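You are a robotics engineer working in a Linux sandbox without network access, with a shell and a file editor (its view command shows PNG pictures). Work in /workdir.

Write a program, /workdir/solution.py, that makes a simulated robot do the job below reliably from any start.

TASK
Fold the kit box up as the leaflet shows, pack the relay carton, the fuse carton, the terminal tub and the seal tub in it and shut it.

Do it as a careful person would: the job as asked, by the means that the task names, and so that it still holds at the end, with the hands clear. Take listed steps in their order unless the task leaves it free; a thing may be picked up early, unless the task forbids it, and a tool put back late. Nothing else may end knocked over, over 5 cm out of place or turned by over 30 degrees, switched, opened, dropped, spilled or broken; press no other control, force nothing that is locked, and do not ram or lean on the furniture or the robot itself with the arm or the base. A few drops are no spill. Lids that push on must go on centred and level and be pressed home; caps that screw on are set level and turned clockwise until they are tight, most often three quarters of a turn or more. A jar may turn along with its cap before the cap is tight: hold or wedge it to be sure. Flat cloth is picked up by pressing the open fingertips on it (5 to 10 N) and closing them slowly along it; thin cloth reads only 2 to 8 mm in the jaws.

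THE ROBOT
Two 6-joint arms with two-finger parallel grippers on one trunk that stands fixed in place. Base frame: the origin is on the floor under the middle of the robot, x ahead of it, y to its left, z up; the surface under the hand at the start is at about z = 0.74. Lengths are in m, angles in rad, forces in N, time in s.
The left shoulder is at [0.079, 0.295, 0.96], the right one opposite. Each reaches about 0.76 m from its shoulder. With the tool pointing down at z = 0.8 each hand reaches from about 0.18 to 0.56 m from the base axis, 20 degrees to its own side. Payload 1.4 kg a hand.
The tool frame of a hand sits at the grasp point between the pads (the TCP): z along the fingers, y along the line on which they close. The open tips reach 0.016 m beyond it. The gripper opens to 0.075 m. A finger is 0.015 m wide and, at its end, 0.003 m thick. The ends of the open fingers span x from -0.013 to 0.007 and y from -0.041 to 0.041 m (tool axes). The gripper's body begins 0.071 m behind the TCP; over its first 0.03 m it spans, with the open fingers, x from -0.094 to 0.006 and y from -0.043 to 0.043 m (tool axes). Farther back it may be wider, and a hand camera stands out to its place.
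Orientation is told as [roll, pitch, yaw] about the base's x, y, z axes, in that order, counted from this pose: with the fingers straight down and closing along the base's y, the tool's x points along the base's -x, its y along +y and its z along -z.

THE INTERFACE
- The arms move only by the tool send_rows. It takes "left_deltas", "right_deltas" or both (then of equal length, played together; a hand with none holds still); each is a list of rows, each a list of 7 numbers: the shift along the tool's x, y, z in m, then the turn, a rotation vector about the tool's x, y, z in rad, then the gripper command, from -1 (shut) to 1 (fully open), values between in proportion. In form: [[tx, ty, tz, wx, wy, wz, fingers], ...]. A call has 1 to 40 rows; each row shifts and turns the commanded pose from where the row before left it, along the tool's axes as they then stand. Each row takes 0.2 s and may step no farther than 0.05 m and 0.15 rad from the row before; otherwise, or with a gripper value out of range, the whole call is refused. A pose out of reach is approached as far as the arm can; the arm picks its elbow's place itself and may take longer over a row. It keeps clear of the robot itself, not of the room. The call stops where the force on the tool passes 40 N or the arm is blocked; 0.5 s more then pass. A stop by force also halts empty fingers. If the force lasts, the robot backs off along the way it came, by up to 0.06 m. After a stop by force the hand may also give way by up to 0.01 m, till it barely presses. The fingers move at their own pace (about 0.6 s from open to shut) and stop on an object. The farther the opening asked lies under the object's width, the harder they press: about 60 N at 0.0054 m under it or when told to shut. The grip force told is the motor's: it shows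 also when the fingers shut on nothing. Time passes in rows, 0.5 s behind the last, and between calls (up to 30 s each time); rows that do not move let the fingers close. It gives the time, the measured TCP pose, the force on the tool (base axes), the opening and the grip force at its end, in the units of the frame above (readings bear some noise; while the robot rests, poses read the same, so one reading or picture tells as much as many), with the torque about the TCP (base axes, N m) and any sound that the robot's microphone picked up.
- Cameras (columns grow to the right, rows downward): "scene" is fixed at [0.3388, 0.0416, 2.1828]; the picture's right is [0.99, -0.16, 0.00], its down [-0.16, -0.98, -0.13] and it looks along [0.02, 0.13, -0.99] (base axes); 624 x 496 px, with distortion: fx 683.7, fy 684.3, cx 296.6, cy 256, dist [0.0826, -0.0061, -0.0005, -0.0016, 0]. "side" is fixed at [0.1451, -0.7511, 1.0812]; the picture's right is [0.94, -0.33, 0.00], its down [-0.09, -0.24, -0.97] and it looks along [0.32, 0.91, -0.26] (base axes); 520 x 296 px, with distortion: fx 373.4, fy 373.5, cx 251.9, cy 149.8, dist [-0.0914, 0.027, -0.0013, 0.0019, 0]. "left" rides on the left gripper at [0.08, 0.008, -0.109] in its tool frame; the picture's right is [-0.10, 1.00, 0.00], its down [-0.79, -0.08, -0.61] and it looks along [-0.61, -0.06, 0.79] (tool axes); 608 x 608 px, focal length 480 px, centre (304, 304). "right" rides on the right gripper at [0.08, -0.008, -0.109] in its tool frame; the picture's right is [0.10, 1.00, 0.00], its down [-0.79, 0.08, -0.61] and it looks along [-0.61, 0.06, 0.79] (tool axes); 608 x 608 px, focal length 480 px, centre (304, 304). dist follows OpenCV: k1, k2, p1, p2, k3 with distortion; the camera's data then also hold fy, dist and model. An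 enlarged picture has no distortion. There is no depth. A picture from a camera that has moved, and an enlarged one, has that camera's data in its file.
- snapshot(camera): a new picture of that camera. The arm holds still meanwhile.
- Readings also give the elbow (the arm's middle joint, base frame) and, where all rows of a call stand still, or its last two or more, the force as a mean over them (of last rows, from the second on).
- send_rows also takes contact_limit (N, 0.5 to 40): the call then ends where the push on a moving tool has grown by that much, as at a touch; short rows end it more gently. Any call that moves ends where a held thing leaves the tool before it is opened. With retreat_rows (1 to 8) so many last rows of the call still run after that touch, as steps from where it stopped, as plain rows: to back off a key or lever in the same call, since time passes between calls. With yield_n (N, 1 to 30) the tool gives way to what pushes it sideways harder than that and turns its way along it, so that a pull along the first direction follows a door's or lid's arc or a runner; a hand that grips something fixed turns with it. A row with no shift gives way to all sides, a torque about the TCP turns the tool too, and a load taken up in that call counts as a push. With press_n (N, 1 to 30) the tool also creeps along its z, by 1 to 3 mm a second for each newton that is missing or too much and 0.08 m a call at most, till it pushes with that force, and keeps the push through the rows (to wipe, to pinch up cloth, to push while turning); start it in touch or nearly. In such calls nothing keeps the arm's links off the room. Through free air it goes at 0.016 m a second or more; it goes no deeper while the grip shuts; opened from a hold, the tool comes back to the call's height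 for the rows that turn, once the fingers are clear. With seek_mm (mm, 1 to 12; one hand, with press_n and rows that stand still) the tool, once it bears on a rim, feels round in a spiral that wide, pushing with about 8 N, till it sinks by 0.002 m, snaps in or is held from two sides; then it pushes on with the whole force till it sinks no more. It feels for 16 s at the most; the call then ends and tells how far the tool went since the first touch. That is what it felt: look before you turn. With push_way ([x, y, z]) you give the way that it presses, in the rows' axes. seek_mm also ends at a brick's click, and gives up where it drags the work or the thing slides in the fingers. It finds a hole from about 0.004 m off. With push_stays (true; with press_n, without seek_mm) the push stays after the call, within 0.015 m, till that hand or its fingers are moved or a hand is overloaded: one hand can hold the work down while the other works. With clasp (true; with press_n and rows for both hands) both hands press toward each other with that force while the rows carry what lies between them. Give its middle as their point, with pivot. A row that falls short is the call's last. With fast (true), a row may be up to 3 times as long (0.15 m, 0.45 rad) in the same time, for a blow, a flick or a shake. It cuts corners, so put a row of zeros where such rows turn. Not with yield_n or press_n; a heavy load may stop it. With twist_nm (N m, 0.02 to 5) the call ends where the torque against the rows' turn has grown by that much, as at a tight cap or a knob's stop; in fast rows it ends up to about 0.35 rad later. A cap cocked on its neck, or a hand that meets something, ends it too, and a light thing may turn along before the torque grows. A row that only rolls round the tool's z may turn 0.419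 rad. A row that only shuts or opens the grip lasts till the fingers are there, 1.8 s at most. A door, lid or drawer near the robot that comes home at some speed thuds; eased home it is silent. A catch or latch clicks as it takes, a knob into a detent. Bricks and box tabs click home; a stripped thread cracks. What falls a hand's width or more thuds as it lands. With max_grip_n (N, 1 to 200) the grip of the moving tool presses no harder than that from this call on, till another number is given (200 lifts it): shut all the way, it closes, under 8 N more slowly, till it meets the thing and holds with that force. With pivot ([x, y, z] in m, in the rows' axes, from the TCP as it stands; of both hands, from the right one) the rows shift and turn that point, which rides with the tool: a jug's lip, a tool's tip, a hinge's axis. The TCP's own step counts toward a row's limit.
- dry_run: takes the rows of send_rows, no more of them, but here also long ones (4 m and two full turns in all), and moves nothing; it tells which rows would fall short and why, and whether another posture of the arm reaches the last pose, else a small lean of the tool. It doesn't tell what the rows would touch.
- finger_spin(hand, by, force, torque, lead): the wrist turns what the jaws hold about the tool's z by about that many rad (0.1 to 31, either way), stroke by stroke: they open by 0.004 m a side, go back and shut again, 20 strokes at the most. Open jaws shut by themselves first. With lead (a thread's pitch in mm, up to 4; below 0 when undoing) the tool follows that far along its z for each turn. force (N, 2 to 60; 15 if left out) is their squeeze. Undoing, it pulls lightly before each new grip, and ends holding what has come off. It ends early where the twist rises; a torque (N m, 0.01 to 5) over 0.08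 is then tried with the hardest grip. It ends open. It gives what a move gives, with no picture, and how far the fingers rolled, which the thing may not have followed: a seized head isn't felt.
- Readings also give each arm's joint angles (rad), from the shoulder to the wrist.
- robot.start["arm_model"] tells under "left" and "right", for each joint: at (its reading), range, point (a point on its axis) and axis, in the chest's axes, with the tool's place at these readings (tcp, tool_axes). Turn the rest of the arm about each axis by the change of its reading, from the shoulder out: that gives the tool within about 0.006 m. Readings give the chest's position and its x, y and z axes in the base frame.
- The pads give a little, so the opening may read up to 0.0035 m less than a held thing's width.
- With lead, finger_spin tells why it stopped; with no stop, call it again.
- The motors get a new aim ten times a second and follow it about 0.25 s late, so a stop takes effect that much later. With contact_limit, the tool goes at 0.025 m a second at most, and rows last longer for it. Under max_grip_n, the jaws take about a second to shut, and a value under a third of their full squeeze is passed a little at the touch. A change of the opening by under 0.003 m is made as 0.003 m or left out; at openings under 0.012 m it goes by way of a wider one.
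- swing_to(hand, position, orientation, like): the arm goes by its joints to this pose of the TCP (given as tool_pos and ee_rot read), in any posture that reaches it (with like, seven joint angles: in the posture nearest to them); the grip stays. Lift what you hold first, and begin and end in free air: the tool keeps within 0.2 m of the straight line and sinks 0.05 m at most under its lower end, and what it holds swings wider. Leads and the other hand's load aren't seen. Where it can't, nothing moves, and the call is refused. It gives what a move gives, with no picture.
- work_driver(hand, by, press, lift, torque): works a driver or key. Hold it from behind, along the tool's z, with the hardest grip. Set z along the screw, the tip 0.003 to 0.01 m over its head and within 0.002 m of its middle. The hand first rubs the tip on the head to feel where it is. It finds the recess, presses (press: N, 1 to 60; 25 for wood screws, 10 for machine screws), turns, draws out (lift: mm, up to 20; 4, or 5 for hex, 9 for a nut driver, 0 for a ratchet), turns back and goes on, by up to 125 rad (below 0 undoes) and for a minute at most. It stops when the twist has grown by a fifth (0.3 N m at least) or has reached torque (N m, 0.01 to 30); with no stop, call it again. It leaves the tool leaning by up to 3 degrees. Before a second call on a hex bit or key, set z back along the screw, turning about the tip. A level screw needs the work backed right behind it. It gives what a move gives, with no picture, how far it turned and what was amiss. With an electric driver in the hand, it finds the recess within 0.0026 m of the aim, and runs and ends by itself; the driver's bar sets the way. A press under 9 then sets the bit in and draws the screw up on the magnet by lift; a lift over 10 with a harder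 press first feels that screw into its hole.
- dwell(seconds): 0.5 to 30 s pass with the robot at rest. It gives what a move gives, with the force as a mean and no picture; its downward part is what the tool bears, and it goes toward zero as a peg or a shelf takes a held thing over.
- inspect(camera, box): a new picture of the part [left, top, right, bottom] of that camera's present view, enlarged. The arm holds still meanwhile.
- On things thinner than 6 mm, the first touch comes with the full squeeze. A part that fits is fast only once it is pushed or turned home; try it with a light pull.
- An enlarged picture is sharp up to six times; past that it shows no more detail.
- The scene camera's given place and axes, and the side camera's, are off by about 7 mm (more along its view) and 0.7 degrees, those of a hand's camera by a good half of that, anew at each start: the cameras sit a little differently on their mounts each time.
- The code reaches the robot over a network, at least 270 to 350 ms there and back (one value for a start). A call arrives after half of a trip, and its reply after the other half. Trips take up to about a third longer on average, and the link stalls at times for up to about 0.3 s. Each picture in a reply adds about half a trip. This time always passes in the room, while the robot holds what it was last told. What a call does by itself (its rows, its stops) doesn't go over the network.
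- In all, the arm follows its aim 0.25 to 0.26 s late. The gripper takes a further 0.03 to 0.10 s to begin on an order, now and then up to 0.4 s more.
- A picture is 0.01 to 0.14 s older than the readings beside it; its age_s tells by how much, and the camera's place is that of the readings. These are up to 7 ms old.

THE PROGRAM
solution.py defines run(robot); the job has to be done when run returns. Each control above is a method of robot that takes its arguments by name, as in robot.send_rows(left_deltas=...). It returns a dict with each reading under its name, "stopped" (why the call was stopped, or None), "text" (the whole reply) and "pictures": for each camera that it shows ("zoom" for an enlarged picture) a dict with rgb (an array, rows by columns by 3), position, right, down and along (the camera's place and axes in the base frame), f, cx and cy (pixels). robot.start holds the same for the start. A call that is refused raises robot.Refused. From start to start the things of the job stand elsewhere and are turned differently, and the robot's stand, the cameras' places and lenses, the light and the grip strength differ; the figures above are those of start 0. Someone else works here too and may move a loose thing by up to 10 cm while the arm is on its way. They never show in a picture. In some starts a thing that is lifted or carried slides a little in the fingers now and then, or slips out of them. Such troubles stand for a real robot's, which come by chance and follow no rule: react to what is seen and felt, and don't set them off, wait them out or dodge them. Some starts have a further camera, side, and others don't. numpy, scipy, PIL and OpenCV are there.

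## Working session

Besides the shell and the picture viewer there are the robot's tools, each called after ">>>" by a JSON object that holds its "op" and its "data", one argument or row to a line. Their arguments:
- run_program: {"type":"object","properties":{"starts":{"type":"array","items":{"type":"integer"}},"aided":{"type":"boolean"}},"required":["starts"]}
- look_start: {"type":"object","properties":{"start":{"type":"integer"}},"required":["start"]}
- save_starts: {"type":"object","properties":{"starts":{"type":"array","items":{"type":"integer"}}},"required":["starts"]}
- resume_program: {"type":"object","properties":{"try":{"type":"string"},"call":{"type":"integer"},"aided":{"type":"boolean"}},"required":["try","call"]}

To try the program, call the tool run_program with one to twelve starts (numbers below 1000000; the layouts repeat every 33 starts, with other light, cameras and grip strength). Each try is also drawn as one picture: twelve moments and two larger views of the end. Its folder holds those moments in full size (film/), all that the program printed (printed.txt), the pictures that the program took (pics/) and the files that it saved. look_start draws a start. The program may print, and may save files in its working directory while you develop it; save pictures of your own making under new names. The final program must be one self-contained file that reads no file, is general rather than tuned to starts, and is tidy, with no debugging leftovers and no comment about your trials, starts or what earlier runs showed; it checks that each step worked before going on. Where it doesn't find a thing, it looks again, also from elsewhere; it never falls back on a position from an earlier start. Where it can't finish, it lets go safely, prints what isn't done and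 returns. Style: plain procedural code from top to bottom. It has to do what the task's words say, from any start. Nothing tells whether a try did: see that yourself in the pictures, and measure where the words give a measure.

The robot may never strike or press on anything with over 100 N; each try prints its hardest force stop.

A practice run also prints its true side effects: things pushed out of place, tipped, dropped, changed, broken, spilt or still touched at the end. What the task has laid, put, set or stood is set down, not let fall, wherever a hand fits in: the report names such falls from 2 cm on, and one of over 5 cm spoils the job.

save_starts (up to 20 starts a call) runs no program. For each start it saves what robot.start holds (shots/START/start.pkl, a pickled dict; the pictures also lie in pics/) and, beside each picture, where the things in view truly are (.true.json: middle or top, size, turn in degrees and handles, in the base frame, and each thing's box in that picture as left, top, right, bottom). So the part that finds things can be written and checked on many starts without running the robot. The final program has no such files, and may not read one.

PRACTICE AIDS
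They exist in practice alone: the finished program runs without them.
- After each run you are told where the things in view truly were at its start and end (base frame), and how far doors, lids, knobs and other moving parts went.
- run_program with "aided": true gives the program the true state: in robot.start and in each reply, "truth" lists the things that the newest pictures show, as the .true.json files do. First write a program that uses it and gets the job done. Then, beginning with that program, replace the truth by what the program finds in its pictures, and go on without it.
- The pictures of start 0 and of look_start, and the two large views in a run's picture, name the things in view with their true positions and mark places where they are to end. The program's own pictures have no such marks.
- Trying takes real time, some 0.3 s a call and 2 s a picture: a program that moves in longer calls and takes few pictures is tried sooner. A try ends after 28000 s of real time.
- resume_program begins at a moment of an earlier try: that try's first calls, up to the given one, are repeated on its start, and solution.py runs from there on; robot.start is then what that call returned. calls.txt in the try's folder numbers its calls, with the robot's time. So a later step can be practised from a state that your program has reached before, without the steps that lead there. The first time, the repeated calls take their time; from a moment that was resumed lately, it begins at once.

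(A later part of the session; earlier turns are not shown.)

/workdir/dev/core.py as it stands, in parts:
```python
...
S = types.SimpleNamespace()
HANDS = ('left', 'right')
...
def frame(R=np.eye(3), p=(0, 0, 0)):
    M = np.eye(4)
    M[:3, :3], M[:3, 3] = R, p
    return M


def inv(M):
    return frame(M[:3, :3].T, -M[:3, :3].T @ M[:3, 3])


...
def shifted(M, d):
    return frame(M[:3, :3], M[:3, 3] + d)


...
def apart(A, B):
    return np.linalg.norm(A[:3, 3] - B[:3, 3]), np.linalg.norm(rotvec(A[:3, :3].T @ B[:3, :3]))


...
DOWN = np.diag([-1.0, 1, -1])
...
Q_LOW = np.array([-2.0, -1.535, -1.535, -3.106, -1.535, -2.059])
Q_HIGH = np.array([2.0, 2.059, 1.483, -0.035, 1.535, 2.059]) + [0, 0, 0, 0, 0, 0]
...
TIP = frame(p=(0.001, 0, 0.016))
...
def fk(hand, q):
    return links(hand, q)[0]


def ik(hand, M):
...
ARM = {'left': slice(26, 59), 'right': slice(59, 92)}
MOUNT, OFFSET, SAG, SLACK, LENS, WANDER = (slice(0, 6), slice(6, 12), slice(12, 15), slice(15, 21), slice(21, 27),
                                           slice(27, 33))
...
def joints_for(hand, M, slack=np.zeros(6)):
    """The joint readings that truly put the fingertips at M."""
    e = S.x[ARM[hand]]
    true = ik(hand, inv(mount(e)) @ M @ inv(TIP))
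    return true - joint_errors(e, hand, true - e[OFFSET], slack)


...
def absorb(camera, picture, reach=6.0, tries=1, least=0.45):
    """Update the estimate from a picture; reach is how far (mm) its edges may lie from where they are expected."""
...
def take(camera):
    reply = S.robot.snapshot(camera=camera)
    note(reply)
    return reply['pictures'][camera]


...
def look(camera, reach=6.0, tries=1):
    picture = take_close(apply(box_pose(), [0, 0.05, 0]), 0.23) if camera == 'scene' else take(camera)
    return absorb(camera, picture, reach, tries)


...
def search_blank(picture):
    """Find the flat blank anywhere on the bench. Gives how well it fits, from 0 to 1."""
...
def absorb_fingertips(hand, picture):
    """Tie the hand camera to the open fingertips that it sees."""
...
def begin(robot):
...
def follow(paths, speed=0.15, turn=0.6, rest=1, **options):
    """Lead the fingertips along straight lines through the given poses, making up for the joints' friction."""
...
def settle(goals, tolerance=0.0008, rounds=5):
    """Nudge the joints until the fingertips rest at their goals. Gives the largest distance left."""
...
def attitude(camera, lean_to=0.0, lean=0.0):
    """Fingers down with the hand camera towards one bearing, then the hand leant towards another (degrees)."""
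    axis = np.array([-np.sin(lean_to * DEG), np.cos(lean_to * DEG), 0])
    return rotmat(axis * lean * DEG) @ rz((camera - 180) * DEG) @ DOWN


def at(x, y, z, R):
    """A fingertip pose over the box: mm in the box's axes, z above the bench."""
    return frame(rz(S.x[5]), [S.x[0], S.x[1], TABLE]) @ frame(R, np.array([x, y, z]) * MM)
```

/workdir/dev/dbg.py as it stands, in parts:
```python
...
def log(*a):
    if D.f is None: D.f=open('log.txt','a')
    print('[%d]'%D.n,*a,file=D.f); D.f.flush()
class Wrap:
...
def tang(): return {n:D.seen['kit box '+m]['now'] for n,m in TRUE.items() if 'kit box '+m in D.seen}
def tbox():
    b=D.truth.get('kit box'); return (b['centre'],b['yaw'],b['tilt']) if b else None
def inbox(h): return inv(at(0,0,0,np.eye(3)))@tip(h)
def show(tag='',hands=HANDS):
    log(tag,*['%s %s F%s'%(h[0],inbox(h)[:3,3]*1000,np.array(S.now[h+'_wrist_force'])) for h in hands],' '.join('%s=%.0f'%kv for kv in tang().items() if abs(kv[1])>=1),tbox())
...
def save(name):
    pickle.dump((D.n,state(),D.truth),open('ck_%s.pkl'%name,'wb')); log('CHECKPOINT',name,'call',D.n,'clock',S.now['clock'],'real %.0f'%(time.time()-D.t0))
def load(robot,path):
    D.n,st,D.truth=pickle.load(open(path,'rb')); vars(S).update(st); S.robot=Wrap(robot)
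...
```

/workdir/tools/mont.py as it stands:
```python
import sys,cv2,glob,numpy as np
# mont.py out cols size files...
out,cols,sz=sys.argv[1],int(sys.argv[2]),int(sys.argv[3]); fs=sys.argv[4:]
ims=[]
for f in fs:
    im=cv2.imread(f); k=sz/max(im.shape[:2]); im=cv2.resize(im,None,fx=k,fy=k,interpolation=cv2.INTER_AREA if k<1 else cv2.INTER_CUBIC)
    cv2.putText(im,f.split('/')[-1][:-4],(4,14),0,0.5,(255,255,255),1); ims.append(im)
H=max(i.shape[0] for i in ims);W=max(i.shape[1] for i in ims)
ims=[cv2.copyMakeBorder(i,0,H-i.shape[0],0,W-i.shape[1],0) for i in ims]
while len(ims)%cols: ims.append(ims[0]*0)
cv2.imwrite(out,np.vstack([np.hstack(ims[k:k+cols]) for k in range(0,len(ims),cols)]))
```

```bash
cd /workdir && ls runs/010_start24 runs/009_start24 start0/pics shots/24 shots/24/pics; cat runs/009_start24/log.txt | cut -c1-220; cat shots/24/pics/*scene.true.json | head -c 5000
```

```text
runs/009_start24:
calls.txt
ck_above.pkl
ck_cal.pkl
film
film.png
log.txt
ov
pics
printed.txt
solution.py

runs/010_start24:
calls.txt
film
film.png
log.txt
ov
pics
printed.txt
solution.py

shots/24:
pics
start.pkl

shots/24/pics:
000_left.json
000_left.png
000_left.true.json
000_right.json
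000_right.png
000_right.true.json
000_scene.json
000_scene.png
000_scene.true.json
000_side.json
000_side.png
000_side.true.json

start0/pics:
000_left.json
000_left.png
000_right.json
000_right.png
000_scene.json
000_scene.png
000_side.json
000_side.png
[2] search 0.9209277629852295
[2] look scene True fit 0.70 n 388 0.1s jump box [383.6  38.8] -80.6 ([0.393, 0.037, 0.741], -81.0, 0) 
[3] look scene True fit 0.87 n 722 0.1s jump box [382.7  34.2] -80.6 ([0.393, 0.037, 0.741], -81.0, 0) 
[7] left [-1.9 -1.4  3.4] [-1.3 -0.1 -2.3] [-0.6  0.7 -1.6] [ 1.2 -0.8  1.7]
[8] tips True [ 1.5  0.2  3.  -0.2  0.7  2.4]
[8] look left True fit 0.85 n 520 0.2s jump [ 13.1 -11.7   5.4] box [384.1  34.1] -80.6 ([0.393, 0.037, 0.741], -81.0, 0) 
[12] left [-0.9  0.1 -2.4] [-1.   0.3 -0. ] [-1.3  0.8  1.1] [ 0.5 -0.5  0.4]
[13] tips True [ 1.6  0.1  3.  -1.   0.2  2.7]
[13] look left True fit 0.85 n 465 0.2s jump [ 0.8  0.9 -0. ] box [384.   34.2] -80.5 ([0.393, 0.037, 0.741], -81.0, 0) 
[17] left [-2.   0.8 -2.7] [-1.   0.1 -1.6] [ 1.4 -0.3  1. ] [0.5 0.3 1. ]
[18] look left True fit 0.93 n 467 0.1s jump [-3.4 -1.5  1.9] box [384.3  32.6] -80.8 ([0.393, 0.037, 0.741], -81.0, 0) 
[22] left [-1.9 -0.5 -1.2] [-0.1  0.4 -1.4] [-0.5  0.6 -1.5] [0.8 0.  0.9]
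[23] look left True fit 0.89 n 353 0.1s jump [ 0.  -1.2 -0.3] box [384.1  32.8] -80.7 ([0.393, 0.037, 0.741], -81.0, 0) 
[24] TEXT ['left hand out of reach, approached as far as the arm can: row 7 (row 7: joint 4 at its end (1 is at the shoulder); short by 0.008 m and 0.087 rad)']
[25] TEXT ['left hand out of reach, approached as far as the arm can: row 1 (row 1: joint 4 at its end (1 is at the shoulder); short by 0.005 m and 0.07 rad)']
[26] TEXT ['left hand out of reach, approached as far as the arm can: row 1 (row 1: joint 4 at its end (1 is at the shoulder); short by 0.007 m and 0.052 rad)']
[27] TEXT ['left hand out of reach, approached as far as the arm can: row 1 (row 1: joint 4 at its end (1 is at the shoulder); short by 0.007 m and 0.052 rad)']
[27] left [-12.8  14.7  -8.7] [-11.9  13.8 -10.8] [-15.6  14.7 -11. ] [-16.   13.8 -10.4]
[28] look left True fit 0.90 n 211 0.1s jump [-2.1 -2.2 -0.8] box [384.6  33.3] -80.7 ([0.393, 0.037, 0.741], -81.0, 0) 
[29] TEXT ['left hand out of reach, approached as far as the arm can: row 1 (row 1: joint 4 at its end (1 is at the shoulder); short by 0.018 m and 0.017 rad)']
[30] TEXT ['right hand out of reach, approached as far as the arm can: row 9 (row 9: the arm would meet the other arm; short by 0.032 m and 0.052 rad)']
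[31] TEXT ['right hand out of reach, approached as far as the arm can: row 1 (row 1: the arm would meet the other arm; short by 0.048 m and 0.087 rad)']
[32] TEXT ['right hand out of reach, approached as far as the arm can: row 1 (row 1: the arm would meet the other arm; short by 0.047 m and 0.087 rad)']
[33] TEXT ['right hand out of reach, approached as far as the arm can: row 1 (row 1: the arm would meet the other arm; short by 0.048 m and 0.087 rad)']
[33] right [ -30.7 -104.9    5.8] [ -31.  -105.     6.2] [ -31.  -104.9    6.2] [ -30.9 -104.9    6.2]
[34] tips True [ -8.    0.2  25.2  -7.4 -20.  111.8]
[34] look right True fit 0.89 n 386 0.2s jump [  3.1 -24.4  22.7] box [385.8  33. ] -80.8 ([0.393, 0.037, 0.741], -81.0, 0) 
[35] TEXT ['right hand out of reach, approached as far as the arm can: row 1 (row 1: the arm would meet the other arm; short by 0.038 m and 0.052 rad)']
[36] TEXT ['right hand out of reach, approached as far as the arm can: row 1 (row 1: the arm would meet the other arm; short by 0.017 m and 0.14 rad)']
[37] TEXT ['right hand out of reach, approached as far as the arm can: row 1 (row 1: the arm would meet the other arm; short by 0.017 m and 0.14 rad)']
[38] TEXT ['right hand out of reach, approached as far as the arm can: row 1 (row 1: the arm would meet the other arm; short by 0.017 m and 0.14 rad)']
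[38] right [-40.  -78.4  89.3] [-40.  -78.4  89.3] [-40.  -78.4  89.3] [-39.9 -78.3  89.3]
[39] tips True [ -4.2  -2.5  22.5 -25.3 -42.1 112.4]
[39] look right True fit 0.88 n 383 0.1s jump [ 1.1  0.3 -0.1] box [385.1  33.1] -80.8 ([0.393, 0.037, 0.741], -81.0, 0) 
[40] TEXT ['right hand out of reach, approached as far as the arm can: row 1 (row 1: the arm would meet the other arm; short by 0.021 m and 0.14 rad)']
[41] TEXT ['right hand out of reach, approached as far as the arm can: row 1 (row 1: the arm would meet the other arm; short by 0.025 m and 0.14 rad)']
[42] TEXT ['right hand out of reach, approached as far as the arm can: row 1 (row 1: the arm would meet the other arm; short by 0.024 m and 0.14 rad)']
[43] TEXT ['right hand out of reach, approached as far as the arm can: row 1 (row 1: the arm would meet the other arm; short by 0.025 m and 0.14 rad)']
[43] right [-68.  -82.2 107.6] [-67.9 -82.2 107.6] [-67.9 -82.2 107.6] [-67.9 -82.1 107.6]
[44] look right True fit 0.87 n 375 0.1s jump [1.8 1.  0.1] box [385.   33.1] -80.8 ([0.393, 0.037, 0.741], -81.0, 0) 
[45] TEXT ['right hand out of reach, approached as far as the arm can: row 1 (row 1: the arm would meet the other arm; short by 0.024 m and 0.122 rad)']
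[46] TEXT ['right hand out of reach, approached as far as the arm can: row 1 (row 1: the arm would meet the other arm; short by 0.027 m and 0.122 rad)']
[47] TEXT ['right hand out of reach, approached as far as the arm can: row 1 (row 1: the arm would meet the other arm; short by 0.026 m and 0.122 rad)']
[48] TEXT ['right hand out of reach, approached as far as the arm can: row 1 (row 1: the arm would meet the other arm; short by 0.027 m and 0.122 rad)']
[48] right [-53.  -40.9 147.8] [-53.  -40.9 147.8] [-53.  -40.8 147.8] [-52.9 -40.8 147.8]
[49] look right True fit 0.86 n 386 0.2s jump [ 0.  -0.1 -0.1] box [385.   33.1] -80.8 ([0.393, 0.037, 0.741], -81.0, 0) 
[50] TEXT ['right hand out of reach, approached as far as the arm can: row 1 (row 1: the arm would meet the other arm; short by 0.033 m and 0.122 rad)']
[51] TEXT ['right hand out of reach, approached as far as the arm can: row 1 (row 1: the arm would meet the other arm; short by 0.045 m and 0.087 rad)']
[52] TEXT ['right hand out of reach, approached as far as the arm can: row 1 (row 1: the arm would meet the other arm; short by 0.045 m and 0.087 rad)']
[53] TEXT ['right hand out of reach, approached as far as the arm can: row 1 (row 1: the arm would meet the other arm; short by 0.046 m and 0.087 rad)']
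[53] right [ -36.7 -139.6  137.7] [ -36.7 -139.6  137.7] [ -36.7 -139.6  137.7] [ -36.6 -139.5  137.7]
[54] look right True fit 0.89 n 384 0.1s jump [-0.1 -0.2  0.1] box [384.9  33. ] -80.8 ([0.393, 0.037, 0.741], -81.0, 0) 
[55] TEXT ['right hand out of reach, approached as far as the arm can: row 1 (row 1: the arm would meet the other arm; short by 0.035 m and 0.087 rad)']
[55] CHECKPOINT cal call 55 clock 69.3 real 59
[57] look left True fit 0.83 n 473 0.1s jump [0.6 0.8 1.2] box [384.7  32.9] -80.8 ([0.393, 0.037, 0.741], -81.0, 0) 
[58] look right True fit 0.91 n 131 0.1s jump [ 3.4 -2.9  0.6] box [385.2  34. ] -80.6 ([0.393, 0.037, 0.741], -81.0, 0) 
[63] above l [-30.   -0.   11.5] F[ 2.  -0.4 -1. ] r [141.1  -3.6  14. ] F[ -1.3 -13.5  20.2]  ([0.393, 0.037, 0.741], -81.0, 0)
[63] CHECKPOINT above call 63 clock 80.0 real 69
[64] z6 l [-30.2  -0.3   9.7] F[0.8 0.6 0.4]  ([0.393, 0.037, 0.741], -81.0, 0)
[65] z2 l [-29.5   1.1   9.6] F[ 0.2 -1.   1.9]  ([0.393, 0.037, 0.741], -81.0, 0)
[66] z-2 l [-30.4  -0.2   5. ] F[-0.4  0.1  1.3]  ([0.393, 0.037, 0.741], -81.0, 0)
[67] z-6 l [-30.4  -0.2   4.6] F[-0.8  0.6  3.4]  ([0.393, 0.037, 0.741], -81.0, 0)
[68] z-10 l [-30.2  -0.2   4.5] F[0.8 1.2 6.1]  ([0.393, 0.037, 0.741], -81.0, 0)
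[69] z-14 l [-30.2  -0.2   4.5] F[0.1 3.5 8.4]  ([0.393, 0.037, 0.741], -81.0, 0)
[70] z4 r [142.4  -3.9  15.2] F[-0.9 -3.9  7.9]  ([0.393, 0.037, 0.741], -81.0, 0)
[71] z0 r [142.5  -3.7  15.1] F[-3.1 -3.2  9.1]  ([0.393, 0.037, 0.741], -81.0, 0)
[72] z-4 r [142.6  -3.7  14.9] F[-4.3 -4.3 10.7]  ([0.393, 0.037, 0.741], -81.0, 0)
[73] z-8 r [142.5  -3.7  14.5] F[-5.4 -5.9 12.6]  ([0.393, 0.037, 0.741], -81.0, 0)
[74] look right True fit 0.87 n 131 0.1s jump [1.3 1.7 0.9] box [385.   34.3] -80.6 ([0.393, 0.037, 0.741], -81.0, 0) 
[75] x134 r [142.8  -1.6  16.4] F[ 0.5 -8.3  9.1]  ([0.393, 0.037, 0.741], -81.0, 0)
[76] x130 r [142.6  -2.   15.5] F[-2.8 -9.7 12.2]  ([0.393, 0.037, 0.741], -81.0, 0)
[77] x126 r [142.2  -2.2  15.5] F[-1.5 -9.8 13.9]  ([0.393, 0.037, 0.741], -81.0, 0)
[78] x122 r [141.8  -2.4  15.7] F[ -1.2 -10.4  13.7]  ([0.393, 0.037, 0.741], -81.0, 0)
[79] x118 r [141.4  -2.8  15.2] F[  0.7 -11.7  15. ]  ([0.393, 0.037, 0.741], -81.0, 0)
[80] look right True fit 0.85 n 110 0.1s jump [1.3 0.5 0.8] box [384.8  34.5] -80.7 ([0.393, 0.037, 0.741], -81.0, 0) 
[81] z-2 r [140.8  -1.9  16.4] F[ 5.6 -7.9  8.8]  ([0.393, 0.037, 0.741], -81.0, 0)
[82] z2 r [138.7  -0.7  16.5] F[ 3.  -7.2  9.4]  ([0.393, 0.037, 0.741], -81.0, 0)
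[83] z6 r [135.8   0.5  16.4] F[ 2.2 -5.3  6.3]  ([0.393, 0.037, 0.741], -81.0, 0)
[84] z10 r [131.6   1.2  16.5] F[ 1.9 -4.   3.7]  ([0.393, 0.037, 0.741], -81.0, 0)
[85] z14 r [131.5   1.3  16.7] F[ 1.  -4.3  2.3]  ([0.393, 0.037, 0.741], -81.0, 0)
[86] z18 r [131.5   1.3  16.9] F[-0.5 -4.3  1.1]  ([0.393, 0.037, 0.741], -81.0, 0)
[87] z22 r [131.7   0.4  17.2] F[ 0.6 -3.  -0.9]  ([0.393, 0.037, 0.741], -81.0, 0)
[88] z26 r [131.6   0.3  17.4] F[ 4.2 -3.2 -2.1]  ([0.393, 0.037, 0.741], -81.0, 0)
{"time_s": 0.0, "things": [{"name": "kit box", "centre": [0.393, 0.037, 0.741], "size": [0.173, 0.133, 0.003], "yaw": -81.0, "tilt": 0, "foot_top_z": [0.74, 0.743], "box": [275, 263, 371, 338]}, {"name": "relay carton", "centre": [0.569, 0.239, 0.755], "size": [0.046, 0.034, 0.03], "yaw": -139.0, "tilt": 0, "foot_top_z": [0.74, 0.77], "box": [215, 193, 242, 224]}, {"name": "kit box inside", "top": [0.395, 0.038, 0.743], "size": [0.146, 0.096], "yaw": -81.0}, {"name": "fuse carton", "centre": [0.562, 0.323, 0.75], "size": [0.055, 0.032, 0.02], "yaw": -135.0, "tilt": 0, "foot_top_z": [0.74, 0.76], "box": [173, 195, 203, 225]}, {"name": "terminal tub", "centre": [0.363, -0.221, 0.753], "size": [0.04, 0.04, 0.026], "yaw": -41.0, "tilt": 0, "foot_top_z": [0.74, 0.766], "box": [443, 311, 466, 332]}, {"name": "seal tub", "centre": [0.435, -0.215, 0.751], "size": [0.036, 0.036, 0.022], "yaw": 36.0, "tilt": 0, "foot_top_z": [0.74, 0.762]}, {"name": "kit box right front ear", "centre": [0.321, -0.084, 0.741], "handles": [[0.3, -0.083, 0.741]], "moves": "turns", "axis": [-0.16, 0.99, 0.0], "pivot": [0.348, -0.08, 0.741], "now": -0.0, "shut_open": [90.0, 0.0], "box": [371, 324, 393, 355]}, {"name": "kit box right side", "centre": [0.411, -0.069, 0.741], "moves": "turns", "axis": [-0.99, -0.16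, 0.0], "pivot": [0.407, -0.048, 0.741], "now": 0.0, "shut_open": [90.0, 0.0], "box": [361, 263, 391, 327]}, {"name": "kit box front wall", "centre": [0.306, 0.023, 0.741], "moves": "turns", "axis": [-0.16, 0.99, 0.0], "pivot": [0.327, 0.027, 0.741], "now": -0.0, "shut_open": [90.0, 0.0], "box": [282, 328, 374, 360]}, {"name": "kit box wall top", "centre": [0.281, 0.019, 0.741], "moves": "turns", "axis": [-0.16, 0.99, 0.0], "pivot": [0.285, 0.02, 0.741], "now": -0.0, "shut_open": [90.0, 0.0], "box": [286, 350, 372, 362]}, {"name": "kit box inner wall", "centre": [0.257, 0.015, 0.741], "handles": [[0.244, 0.013, 0.741]], "moves": "turns", "axis": [-0.16, 0.99, 0.0], "pivot": [0.278, 0.019, 0.741], "now": -0.0, "shut_open": [90.0, 0.0], "box": [287, 353, 374, 385]}, {"name": "kit box right back ear", "centre": [0.497, -0.055, 0.741], "handles": [[0.514, -0.048, 0.741]], "moves": "turns", "axis": [0.16, -0.99, 0.0], "pivot": [0.473, -0.06, 0.741], "now": 0.0, "shut_open": [90.0, 0.0], "box": [359, 240, 379, 264]}, {"name": "kit box back wall", "centre": [0.48, 0.052, 0.741], "moves": "turns", "axis": [0.16, -0.99, 0.0], "pivot": [0.459, 0.048, 0.741], "now": -0.0, "shut_open": [90.0, 0.0], "box": [274, 242, 361, 272]}, {"name": "kit box left front ear", "centre": [0.286, 0.129, 0.741], "handles": [[0.267, 0.117, 0.741]], "moves": "turns", "axis": [-0.16, 0.99, 0.0], "pivot": [0.313, 0.134, 0.741], "now": -0.0, "shut_open": [90.0, 0.0], "box": [261, 336, 283, 367]}, {"name": "kit box left side", "centre": [0.375, 0.144, 0.741], "moves": "turns", "axis": [0.99, 0.16, 0.0], "pivot": [0.379, 0.123, 0.741], "now": 0.0, "shut_open": [90.0, 0.0], "box": [255, 272, 283, 338]}, {"name": "kit box right lid wing", "centre": [0.581, -0.031, 0.741], "handles": [[0.592, -0.04, 0.741]], "moves":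 "turns", "axis": [-0.99, -0.16, 0.0], "pivot": [0.575, -0.016, 0.741], "now": 0.0, "shut_open": [90.0, 0.0], "box": [348, 191, 369, 240]}]}
```

View /workdir/start0/pics/000_side.png

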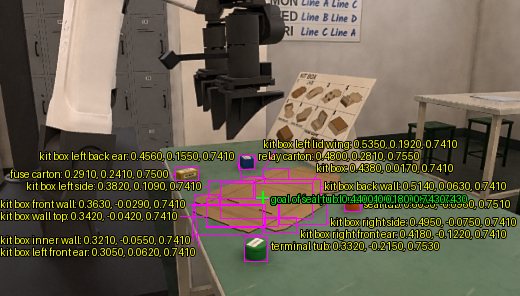

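```bash
cd /workdir && cat > dev/exp.py <<'EOF'
from dbg import *
SG={'left':-1,'right':1}
def park(h): return frame(DOWN,[0.30,-SG[h]*0.40,0.93])
def margin(h,M):
    q=joints_for(h,M); bad=apart(fk(h,ik(h,M@inv(TIP))),M@inv(TIP))[0]
    return min((q-Q_LOW).min(),(Q_HIGH-q).min())-100*bad
def calibrate(robot):
    begin(Wrap(robot))
    follow({h:[park(h)] for h in HANDS},0.22)
    p=take('scene'); log('search',search_blank(p)); absorb('scene',p,8); look('scene',3)
    for h in HANDS:
        s=SG[h]
        for k,(x,y,z,cam,to,lean) in enumerate([(60,30,130,-60,-30,15),(60,10,110,-10,-90,10),(60,40,90,-100,0,25),(100,20,50,-80,0,35),(40,60,60,-50,-60,15)]):
            if s<0: x,cam,to=-x,-180-cam,180-to
            M=at(x,y,z,attitude(cam,to,lean))
            log('margin %.2f'%margin(h,M))
            follow({h:[M]},0.2)
            p=take(h)
            if k<2: log('tips',absorb_fingertips(h,p),S.x[ARM[h]][LENS]*1000)
            absorb(h,p,30 if k==0 else 12,6)
        follow({h:[shifted(M,[0,0,0.06]),park(h)]},0.22)
    save('cal')
EOF
```

```text
(no output)
```

>>> {"op": "run_program", "data": {
  "starts": [24],
  "aided": true
}}

```text
start 24: the program ran to its end; ended at 90 s after 59 calls; force stops 0; side effects: kit box is still touched; picture: runs/011_start24/film.png
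truly, at the start (base frame, m): kit box middle [0.393, 0.037, 0.741], turned -81.0 degrees; relay carton middle [0.569, 0.239, 0.755], turned -139.0 degrees; kit box inside top [0.395, 0.038, 0.743], turned -81.0 degrees; fuse carton middle [0.562, 0.323, 0.75], turned -135.0 degrees; terminal tub middle [0.363, -0.221, 0.753], turned -41.0 degrees; seal tub middle [0.435, -0.215, 0.751], turned 36.0 degrees; kit box right front ear middle [0.321, -0.084, 0.741], turned to -0.0 degrees (shut 90.0, open 0.0); kit box right side middle [0.411, -0.069, 0.741], turned to 0.0 degrees (shut 90.0, open 0.0); kit box front wall middle [0.306, 0.023, 0.741], turned to -0.0 degrees (shut 90.0, open 0.0); kit box wall top middle [0.281, 0.019, 0.741], turned to -0.0 degrees (shut 90.0, open 0.0); kit box inner wall middle [0.257, 0.015, 0.741], turned to -0.0 degrees (shut 90.0, open 0.0); kit box right back ear middle [0.497, -0.055, 0.741], turned to 0.0 degrees (shut 90.0, open 0.0); kit box back wall middle [0.48, 0.052, 0.741], turned to -0.0 degrees (shut 90.0, open 0.0); kit box left front ear middle [0.286, 0.129, 0.741], turned to -0.0 degrees (shut 90.0, open 0.0); kit box left side middle [0.375, 0.144, 0.741], turned to 0.0 degrees (shut 90.0, open 0.0); kit box right lid wing middle [0.581, -0.031, 0.741], turned to 0.0 degrees (shut 90.0, open 0.0)
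truly, at the end (base frame, m): kit box middle [0.393, 0.037, 0.741], turned -81.0 degrees; relay carton middle [0.569, 0.239, 0.755], turned -139.0 degrees; kit box inside top [0.395, 0.037, 0.743], turned -81.0 degrees; fuse carton middle [0.562, 0.323, 0.75], turned -135.0 degrees; terminal tub middle [0.363, -0.221, 0.753], turned -41.0 degrees; seal tub middle [0.435, -0.215, 0.751], turned 36.0 degrees; kit box right side middle [0.411, -0.07, 0.741], turned to 0.0 degrees (shut 90.0, open 0.0); kit box left side middle [0.376, 0.144, 0.741], turned to 0.0 degrees (shut 90.0, open 0.0); kit box back wall middle [0.48, 0.051, 0.741], turned to 0.0 degrees (shut 90.0, open 0.0); kit box right back ear middle [0.497, -0.055, 0.742], turned to 0.0 degrees (shut 90.0, open 0.0); kit box front wall middle [0.306, 0.023, 0.742], turned to -0.0 degrees (shut 90.0, open 0.0); kit box right front ear middle [0.321, -0.084, 0.742], turned to 0.0 degrees (shut 90.0, open 0.0); kit box left back ear middle [0.462, 0.158, 0.741], turned to 0.0 degrees (shut 90.0, open 0.0); kit box left front ear middle [0.287, 0.129, 0.742], turned to -0.0 degrees (shut 90.0, open 0.0); kit box wall top middle [0.281, 0.019, 0.742], turned to -0.0 degrees (shut 90.0, open 0.0); kit box inner wall middle [0.257, 0.015, 0.741], turned to -0.0 degrees (shut 90.0, open 0.0)
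truly, parts that move: kit box right front ear turns from 90 (shut) to 0 (open) degrees: -0 at the start, -0 to -0 on the way, 0 at the end; kit box right side turns from 90 (shut) to 0 (open) degrees: 0 at the start, 0 to 0 on the way, 0 at the end; kit box front wall turns from 90 (shut) to 0 (open) degrees: -0 at the start, -0 to -0 on the way, -0 at the end; kit box wall top turns from 90 (shut) to 0 (open) degrees: -0 at the start, -0 to -0 on the way, -0 at the end; kit box inner wall turns from 90 (shut) to 0 (open) degrees: -0 at the start, -0 to -0 on the way, -0 at the end; kit box right back ear turns from 90 (shut) to 0 (open) degrees: 0 at the start, 0 to 0 on the way, 0 at the end; kit box back wall turns from 90 (shut) to 0 (open) degrees: -0 at the start, -0 to -0 on the way, 0 at the end; kit box left front ear turns from 90 (shut) to 0 (open) degrees: -0 at the start, -0 to -0 on the way, -0 at the end
```

```bash
cd /workdir && cut -c1-150 runs/011_start24/log.txt; ls runs/011_start24/pics runs/011_start24/film
```

```text
[2] search 0.9209277629852295
[2] look scene True fit 0.70 n 388 0.1s jump box [383.6  38.8] -80.6 ([0.393, 0.037, 0.741], -81.0, 0) 
[3] look scene True fit 0.87 n 722 0.1s jump box [382.7  34.2] -80.6 ([0.393, 0.037, 0.741], -81.0, 0) 
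[3] margin 0.72
[5] tips True [ 1.5  0.2  3.  -0.2  0.7  2.4]
[5] look left True fit 0.85 n 538 0.2s jump [13.1 -7.4 12.7] box [384.2  34.1] -80.6 ([0.393, 0.037, 0.741], -81.0, 0) 
[5] margin 0.54
[7] tips True [ 1.5  0.1  3.1 -1.1  0.6  2.7]
[7] look left True fit 0.84 n 452 0.2s jump [-0.4 -0.8 -2.9] box [384.4  33.4] -80.6 ([0.393, 0.037, 0.741], -81.0, 0) 
[7] margin 0.75
[9] look left True fit 0.94 n 486 0.1s jump [-0.7 -1.5  0.4] box [384.3  33.1] -80.7 ([0.393, 0.037, 0.741], -81.0, 0) 
[9] margin 0.99
[11] look left True fit 0.87 n 334 0.1s jump [-0.9  0.  -2.4] box [384.3  33.4] -80.7 ([0.393, 0.037, 0.741], -81.0, 0) 
[11] margin 0.77
[13] look left True fit 0.86 n 455 0.1s jump [ 0.1 -1.2  0.6] box [384.6  33.5] -80.8 ([0.393, 0.037, 0.741], -81.0, 0) 
[14] margin 0.54
[16] tips True [-1.2 -0.5 -1.5  0.5 -0.5 -1.9]
[16] look right True fit 0.84 n 521 0.2s jump [ 2.9 -2.6  4.9] box [384.6  33.7] -80.8 ([0.393, 0.037, 0.741], -81.0, 0) 
[16] margin 0.58
[18] tips True [-1.2 -0.5 -1.5  0.4 -0.4 -2.2]
[18] look right True fit 0.84 n 478 0.2s jump [-0.9  0.  -1.6] box [384.7  34.1] -80.7 ([0.393, 0.037, 0.741], -81.0, 0) 
[18] margin 0.57
[20] look right True fit 0.94 n 476 0.1s jump [ 0.5 -1.2  0.4] box [384.7  34.3] -80.7 ([0.393, 0.037, 0.741], -81.0, 0) 
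[20] margin 0.82
[22] look right True fit 0.87 n 361 0.1s jump [ 0.8  0.6 -1.5] box [384.8  34.4] -80.7 ([0.393, 0.037, 0.741], -81.0, 0) 
[22] margin 0.71
[24] look right True fit 0.85 n 476 0.1s jump [-0.1 -1.   0.8] box [385.   34.3] -80.7 ([0.393, 0.037, 0.741], -81.0, 0) 
[25] CHECKPOINT cal call 25 clock 46.8 real 41
[27] look left True fit 0.85 n 443 0.1s jump [ 0.1 -0.   0. ] box [384.9  34.2] -80.7 ([0.393, 0.037, 0.741], -81.0, 0) 
[28] look right True fit 0.89 n 242 0.1s jump [-0.5 -0.4 -0.7] box [384.8  34. ] -80.7 ([0.393, 0.037, 0.741], -81.0, 0) 
[33] above l [-30.1  -0.6  11. ] F[ 0.3  0.4 -0.8] r [137.7   1.6  10.1] F[-0.2  0.1  1.5]  ([0.393, 0.037, 0.741], -81.0, 0)
[33] CHECKPOINT above call 33 clock 58.8 real 51
[34] z6 l [-29.9   0.2   4.8] F[-2.8  1.5  1.6]  ([0.393, 0.037, 0.741], -81.0, 0)
[35] z2 l [-29.8   0.2   4.7] F[-0.9  2.1  3.9]  ([0.393, 0.037, 0.741], -81.0, 0)
[36] z-2 l [-29.7   0.3   4.5] F[-3.4  3.4  5.6]  ([0.393, 0.037, 0.741], -81.0, 0)
[37] z-6 l [-29.7   0.3   4.4] F[-4.8  4.4  8.5]  ([0.393, 0.037, 0.741], -81.0, 0)
[38] z-10 l [-29.7   0.2   4.2] F[-5.6  4.5 10.5]  ([0.393, 0.037, 0.741], -81.0, 0)
[39] z-14 l [-28.3  -0.9   3.9] F[-6.1  5.  11.3]  ([0.393, 0.037, 0.741], -81.0, 0)
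[40] z4 r [138.7  -2.2   2.5] F[-0.9 -0.3  2. ]  ([0.393, 0.037, 0.741], -81.0, 0)
[41] z0 r [138.9  -2.4   1.3] F[-1.7  0.3  4. ]  ([0.393, 0.037, 0.741], -81.0, 0)
[42] z-4 r [138.5  -2.2   1.1] F[-1.2 -0.6  4.1]  ([0.393, 0.037, 0.741], -81.0, 0)
[43] z-8 r [138.1  -2.4   0.9] F[-3.2 -1.   5.3]  ([0.393, 0.037, 0.741], -81.0, 0)
[44] look right True fit 0.87 n 239 0.1s jump [0.1 0.3 0.5] box [384.7  34.1] -80.7 ([0.393, 0.037, 0.741], -81.0, 0) 
[45] x134 r [137.7  -2.1   2.1] F[-0.5 -4.1  3. ]  ([0.393, 0.037, 0.741], -81.0, 0)
[46] x130 r [137.2  -2.    1.9] F[-1.6 -6.7  6.2]  ([0.393, 0.037, 0.741], -81.0, 0)
[47] x126 r [136.9  -2.7   1.1] F[ 1.7 -6.1  7.2]  ([0.393, 0.037, 0.741], -81.0, 0)
[48] x122 r [130.5  -0.4   1.6] F[ 1.3 -5.   5.2]  ([0.393, 0.037, 0.741], -81.0, 0)
[49] x118 r [130.1  -0.6   1.4] F[-2.3 -5.3  6.6]  ([0.393, 0.037, 0.741], -81.0, 0)
[50] look right True fit 0.87 n 248 0.1s jump [ 0.7  0.4 -0.3] box [384.8  34.2] -80.7 ([0.393, 0.037, 0.741], -81.0, 0) 
[51] z-2 r [130.7  -0.    1.3] F[ 1.5 -4.4 -0.6]  ([0.393, 0.037, 0.741], -81.0, 0)
[52] z2 r [130.8  -0.2   1.3] F[ 4.  -3.2 -0.5]  ([0.393, 0.037, 0.741], -81.0, 0)
[53] z6 r [130.8   0.3   2.1] F[ 3.4 -3.5 -1.1]  ([0.393, 0.037, 0.741], -81.0, 0)
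[54] z10 r [123.6   0.7   8.5] F[ 2.   0.5 -2. ]  ([0.393, 0.037, 0.741], -81.0, 0)
[55] z14 r [118.3  -0.6  12.9] F[ 0.3 -0.7 -2. ]  ([0.393, 0.037, 0.741], -81.0, 0)
[56] z18 r [118.3  -1.3  15.7] F[ 0.   0.4 -3. ]  ([0.393, 0.037, 0.741], -81.0, 0)
[57] z22 r [117.9   0.   20.2] F[-1.8 -0.5 -1.6]  ([0.393, 0.037, 0.741], -81.0, 0)
[58] z26 r [117.8  -0.1  24.5] F[ 4.8  1.  -2.9]  ([0.393, 0.037, 0.741], -81.0, 0)
runs/011_start24/film:
00_0s.png
01_3s.png
02_16s.png
03_21s.png
04_37s.png
05_43s.png
06_56s.png
07_61s.png
08_71s.png
09_77s.png
10_88s.png
11_90s.png

runs/011_start24/pics:
000_left.json
000_left.png
000_right.json
000_right.png
000_scene.json
000_scene.png
000_side.json
000_side.png
002_scene.json
002_scene.png
003_zoom.json
003_zoom.png
005_left.json
005_left.png
008_left.json
008_left.png
010_left.json
010_left.png
013_left.json
013_left.png
016_left.json
016_left.png
020_right.json
020_right.png
022_right.json
022_right.png
025_right.json
025_right.png
027_right.json
027_right.png
030_right.json
030_right.png
034_left.json
034_left.png
035_right.json
035_right.png
055_right.json
055_right.png
062_right.json
062_right.png
073_right.json
073_right.png
```

```bash
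cd /workdir && python3 tools/mont.py view/a.png 2 600 runs/011_start24/ov/050.jpg runs/011_start24/film/09_77s.png
```

```text
(no output)
```

View /workdir/view/a.png

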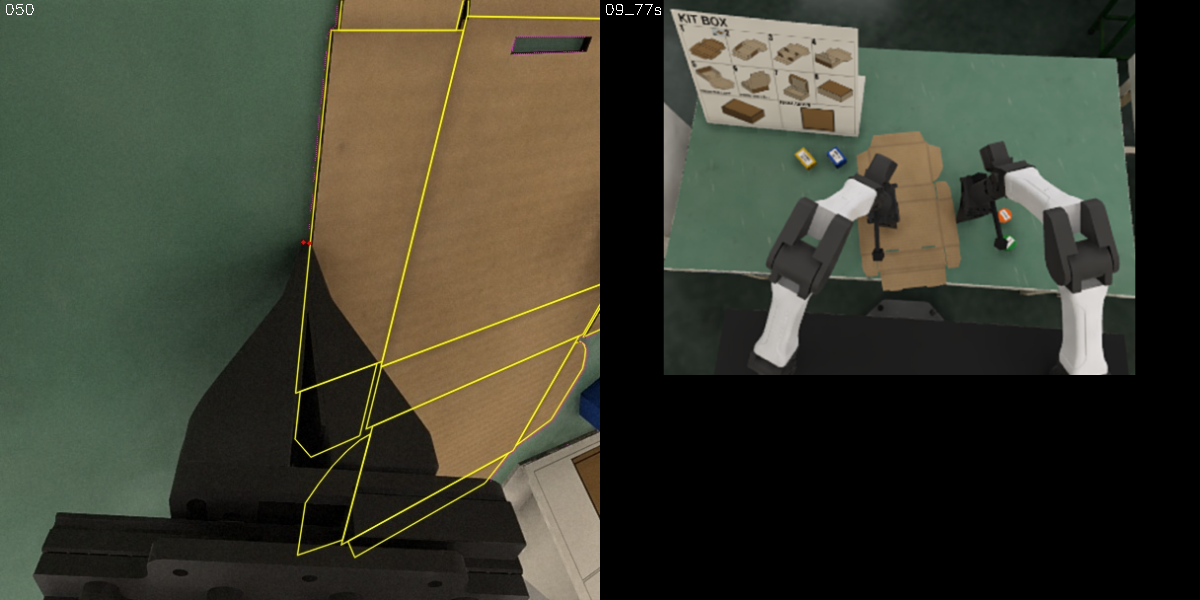

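```bash
cd /workdir && cat >> dev/exp.py <<'EOF'
def pad(x,y,z,R,side,width=75):
    """tip frame such that the inner tip edge of one finger (side=+-1 along tool y) is at the point"""
    return at(x,y,z,R)@frame(p=(0,-side*width/2*MM,0))
def showpad(tag,h,side):
    p=(inbox(h)@frame(p=(0,side*S.now[h+'_gripper_width']/2,0)))[:3,3]*1000
    log(tag,p,'F',rz(S.x[5]).T@np.array(S.now[h+'_wrist_force']),' '.join('%s=%.0f'%kv for kv in tang().items() if abs(kv[1])>=1),tbox())
EOF
cat > solution.py <<'EOF'
import sys; sys.path.insert(0,'/workdir/dev')
from exp import *
def run(robot):
    load(robot,'/workdir/runs/011_start24/ck_cal.pkl')
    RL=attitude(-90,180,25)
    S.grip['left']=-1
    follow({'left':[at(-50,0,60,RL),at(-50,0,15,RL)]}); look('left')
    follow({'left':[at(-50,0,-10,RL)]},0.05)
    for lean in (12,25,38):
        RR=attitude(-90,0,lean)
        P=lambda x,z: pad(x,0,z,RR,-1)
        follow({'right':[P(140,40),P(138,10)]}); look('right'); settle({'right':P(137,7)})
        follow({'right':[P(137,-4)]},0.03); showpad('down %d'%lean,'right',-1)
        follow({'right':[P(118,-3)]},0.03); showpad('in','right',-1)
        take('right')
        for a in (5,10,15,20,25,30):
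            follow({'right':[P(86.5+32*np.cos(a*DEG),-3+43*np.sin(a*DEG))]},0.03); showpad('a%d'%a,'right',-1)
        take('right')
        follow({'right':[P(145,25)]},0.05); showpad('away','right',-1)
EOF
```

```text
(no output)
```

>>> {"op": "resume_program", "data": {
  "try": "011_start24",
  "call": 25,
  "aided": true
}}

```text
start 24: the program ran to its end; ended at 121 s after 54 calls; force stops 0; side effects: kit box is still touched; picture: runs/012_start24/film.png
truly, at the start (base frame, m): kit box middle [0.393, 0.037, 0.741], turned -81.0 degrees; relay carton middle [0.569, 0.239, 0.755], turned -139.0 degrees; kit box inside top [0.395, 0.038, 0.743], turned -81.0 degrees; fuse carton middle [0.562, 0.323, 0.75], turned -135.0 degrees; terminal tub middle [0.363, -0.221, 0.753], turned -41.0 degrees; seal tub middle [0.435, -0.215, 0.751], turned 36.0 degrees; kit box right front ear middle [0.321, -0.084, 0.741], turned to -0.0 degrees (shut 90.0, open 0.0); kit box right side middle [0.411, -0.069, 0.741], turned to 0.0 degrees (shut 90.0, open 0.0); kit box front wall middle [0.306, 0.023, 0.741], turned to -0.0 degrees (shut 90.0, open 0.0); kit box wall top middle [0.281, 0.019, 0.741], turned to -0.0 degrees (shut 90.0, open 0.0); kit box inner wall middle [0.257, 0.015, 0.741], turned to -0.0 degrees (shut 90.0, open 0.0); kit box right back ear middle [0.497, -0.055, 0.741], turned to 0.0 degrees (shut 90.0, open 0.0); kit box back wall middle [0.48, 0.052, 0.741], turned to -0.0 degrees (shut 90.0, open 0.0); kit box left front ear middle [0.286, 0.129, 0.741], turned to -0.0 degrees (shut 90.0, open 0.0); kit box left side middle [0.375, 0.144, 0.741], turned to 0.0 degrees (shut 90.0, open 0.0); kit box right lid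 wing middle [0.581, -0.031, 0.741], turned to 0.0 degrees (shut 90.0, open 0.0)
truly, at the end (base frame, m): kit box middle [0.393, 0.036, 0.741], turned -81.0 degrees; relay carton middle [0.569, 0.239, 0.755], turned -139.0 degrees; kit box inside top [0.395, 0.036, 0.743], turned -81.0 degrees; fuse carton middle [0.562, 0.323, 0.75], turned -135.0 degrees; terminal tub middle [0.363, -0.221, 0.753], turned -41.0 degrees; seal tub middle [0.435, -0.215, 0.751], turned 36.0 degrees; kit box left side middle [0.376, 0.143, 0.741], turned to 0.0 degrees (shut 90.0, open 0.0); kit box right side middle [0.41, -0.071, 0.742], turned to 0.9 degrees (shut 90.0, open 0.0); kit box left back ear middle [0.462, 0.156, 0.742], turned to 0.0 degrees (shut 90.0, open 0.0); kit box right back ear middle [0.496, -0.057, 0.742], turned to 0.0 degrees (shut 90.0, open 0.0); kit box back wall middle [0.48, 0.05, 0.741], turned to 0.0 degrees (shut 90.0, open 0.0); kit box left front ear middle [0.287, 0.128, 0.742], turned to -0.0 degrees (shut 90.0, open 0.0); kit box front wall middle [0.306, 0.022, 0.742], turned to 0.0 degrees (shut 90.0, open 0.0); kit box right front ear middle [0.321, -0.085, 0.742], turned to -0.0 degrees (shut 90.0, open 0.0); kit box wall top middle [0.281, 0.018, 0.742], turned to -0.0 degrees (shut 90.0, open 0.0); kit box inner wall middle [0.257, 0.014, 0.742], turned to -0.0 degrees (shut 90.0, open 0.0)
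truly, parts that move: kit box right front ear turns from 90 (shut) to 0 (open) degrees: -0 at the start, -0 to -0 on the way, -0 at the end; kit box right side turns from 90 (shut) to 0 (open) degrees: 0 at the start, 0 to 3.8 on the way, 0.9 at the end; kit box front wall turns from 90 (shut) to 0 (open) degrees: -0 at the start, -0 to -0 on the way, 0 at the end; kit box wall top turns from 90 (shut) to 0 (open) degrees: -0 at the start, -0 to -0 on the way, -0 at the end; kit box inner wall turns from 90 (shut) to 0 (open) degrees: -0 at the start, -0 to -0 on the way, -0 at the end; kit box right back ear turns from 90 (shut) to 0 (open) degrees: 0 at the start, 0 to 0 on the way, 0 at the end; kit box back wall turns from 90 (shut) to 0 (open) degrees: -0 at the start, -0 to -0 on the way, 0 at the end; kit box left front ear turns from 90 (shut) to 0 (open) degrees: -0 at the start, -0 to -0 on the way, -0 at the end
```

```bash
cd /workdir && cut -c1-150 $(ls -d runs/* | tail -1)/log.txt
```

```text
[27] look left True fit 0.86 n 441 0.1s jump [-0.1  0.   0.5] box [384.7  34.1] -80.7 ([0.393, 0.037, 0.741], -81.0, 0) 
[30] look right True fit 0.88 n 417 0.1s jump [-0.4 -0.2  0.1] box [384.7  34.1] -80.7 ([0.393, 0.037, 0.741], -81.0, 0) 
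[33] down 12 [136.5   1.6   1.2] F [-0.2 -3.1  4.5]  ([0.393, 0.037, 0.741], -81.0, 0)
[34] in [128.8  -0.3   1.1] F [ 3.6 -4.1  1.9]  ([0.393, 0.037, 0.741], -81.0, 0)
[36] a5 [128.7   0.1   2.4] F [ 2.  -1.1 -0.7] rside=1 ([0.393, 0.037, 0.741], -81.0, 0)
[37] a10 [128.7   0.1   2.6] F [ 1.5 -0.7 -2.1] rside=1 ([0.393, 0.037, 0.741], -81.0, 0)
[38] a15 [128.7  -0.1   2.8] F [ 1.4  1.  -2.9] rside=2 ([0.393, 0.037, 0.741], -81.0, 0)
[39] a20 [125.8   0.1   6.6] F [ 2.  -3.6 -1. ]  ([0.393, 0.037, 0.741], -81.0, 0)
[40] a25 [115.5  -0.4  13.7] F [ 0.8 -0.7 -0.2]  ([0.393, 0.037, 0.741], -81.0, 0)
[41] a30 [114.3   0.5  16.2] F [ 1.   1.8 -2.1]  ([0.393, 0.037, 0.741], -81.0, 0)
[43] away [147.2  -1.9  21.5] F [-1.9  4.7 -1. ]  ([0.393, 0.037, 0.741], -81.0, 0)
[45] look right True fit 0.83 n 415 0.1s jump [-0.2  0.5 -0.5] box [384.6  33.9] -80.7 ([0.393, 0.037, 0.741], -81.0, 0) 
[51] down 25 [138.   -0.4   1. ] F [-0.   1.2  4.4]  ([0.393, 0.037, 0.741], -81.0, 0)
[52] in [130.8   1.2   1.3] F [ 4.8 -3.9  3.2]  ([0.393, 0.036, 0.741], -81.0, 0)
[54] a5 [129.3   1.2   2. ] F [ 1.8  0.9 -0.7]  ([0.393, 0.036, 0.741], -81.0, 0)
[55] a10 [129.2   1.1   2.2] F [ 2.   0.3 -1.5]  ([0.393, 0.036, 0.741], -81.0, 0)
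[56] a15 [129.1   1.4   2.5] F [ 2.4  0.5 -2.4] rside=1 ([0.393, 0.036, 0.741], -81.0, 0)
[57] a20 [129.3   0.8   4.2] F [ 2.4 -0.3 -3. ] rside=4 ([0.393, 0.036, 0.741], -81.0, 0)
[58] a25 [119.6  -0.1  10.9] F [ 0.3  0.1 -1.6] rside=1 ([0.393, 0.036, 0.741], -81.0, 0)
[59] a30 [116.   -0.   16.6] F [ 0.6  0.6 -1. ] rside=1 ([0.393, 0.036, 0.741], -81.0, 0)
[61] away [145.4  -0.1  22.2] F [-1.1  3.1 -0.7] rside=1 ([0.393, 0.036, 0.741], -81.0, 0)
[63] look right True fit 0.79 n 454 0.1s jump [-0.5  0.1 -0.3] box [384.5  33.9] -80.7 ([0.393, 0.036, 0.741], -81.0, 0) 
[69] down 38 [136.6   1.1   2. ] F [ 0.1 -2.7  5. ] rside=1 ([0.393, 0.036, 0.741], -81.0, 0)
[70] in [129.2   2.2   2. ] F [ 4.9 -5.2  5.4]  ([0.393, 0.036, 0.741], -81.0, 0)
[72] a5 [129.4   2.5   2.5] F [ 3.3  2.4 -0.6]  ([0.393, 0.036, 0.741], -81.0, 0)
[73] a10 [129.3   2.2   2.1] F [ 2.8  1.8 -0.3]  ([0.393, 0.036, 0.741], -81.0, 0)
[74] a15 [129.5   2.    2.7] F [ 2.7  3.9 -1.9] rside=1 ([0.393, 0.036, 0.741], -81.0, 0)
[75] a20 [122.5   0.5   6.3] F [ 0.2 -1.4 -0.9]  ([0.393, 0.036, 0.741], -81.0, 0)
[76] a25 [116.6   0.1  13.2] F [ 0.9  3.5 -1.8]  ([0.393, 0.036, 0.741], -81.0, 0)
[77] a30 [115.7   1.   16.2] F [ 0.7  1.6 -2. ]  ([0.393, 0.036, 0.741], -81.0, 0)
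[79] away [145.2  -1.9  22.8] F [-0.6 -0.  -1. ]  ([0.393, 0.036, 0.741], -81.0, 0)
```

```bash
cd /workdir && cat > solution.py <<'EOF'
import sys; sys.path.insert(0,'/workdir/dev')
from exp import *
def run(robot):
    load(robot,'/workdir/runs/011_start24/ck_cal.pkl')
    RL=attitude(-90,180,25)
    S.grip['left']=-1
    follow({'left':[at(-50,0,60,RL),at(-50,0,15,RL)]}); look('left')
    follow({'left':[at(-50,0,-25,RL)]},0.05); show('left',['left'])
    for lean in (25,):
        RR=attitude(-90,0,lean)
        P=lambda x,z: pad(x,0,z,RR,-1)
        follow({'right':[P(140,40),P(138,10)]}); look('right'); settle({'right':P(137,7)})
        follow({'right':[P(137,-4)]},0.03); showpad('down %d'%lean,'right',-1)
        follow({'right':[P(118,-3)]},0.03); showpad('in','right',-1)
        follow({'right':[P(104,-3)]},0.03); showpad('in','right',-1)
        for a in (5,10,14,18,22,26,30,35,40,45,50):
            follow({'right':[P(86.5+43*np.cos(a*DEG)-25,-3+43*np.sin(a*DEG))]},0.03); showpad('a%d'%a,'right',-1)
        take('right')
        follow({'right':[P(145,25)]},0.05); showpad('away','right',-1)
        S.robot.dwell(seconds=5); showpad('away','right',-1)
EOF
```

```text
(no output)
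```

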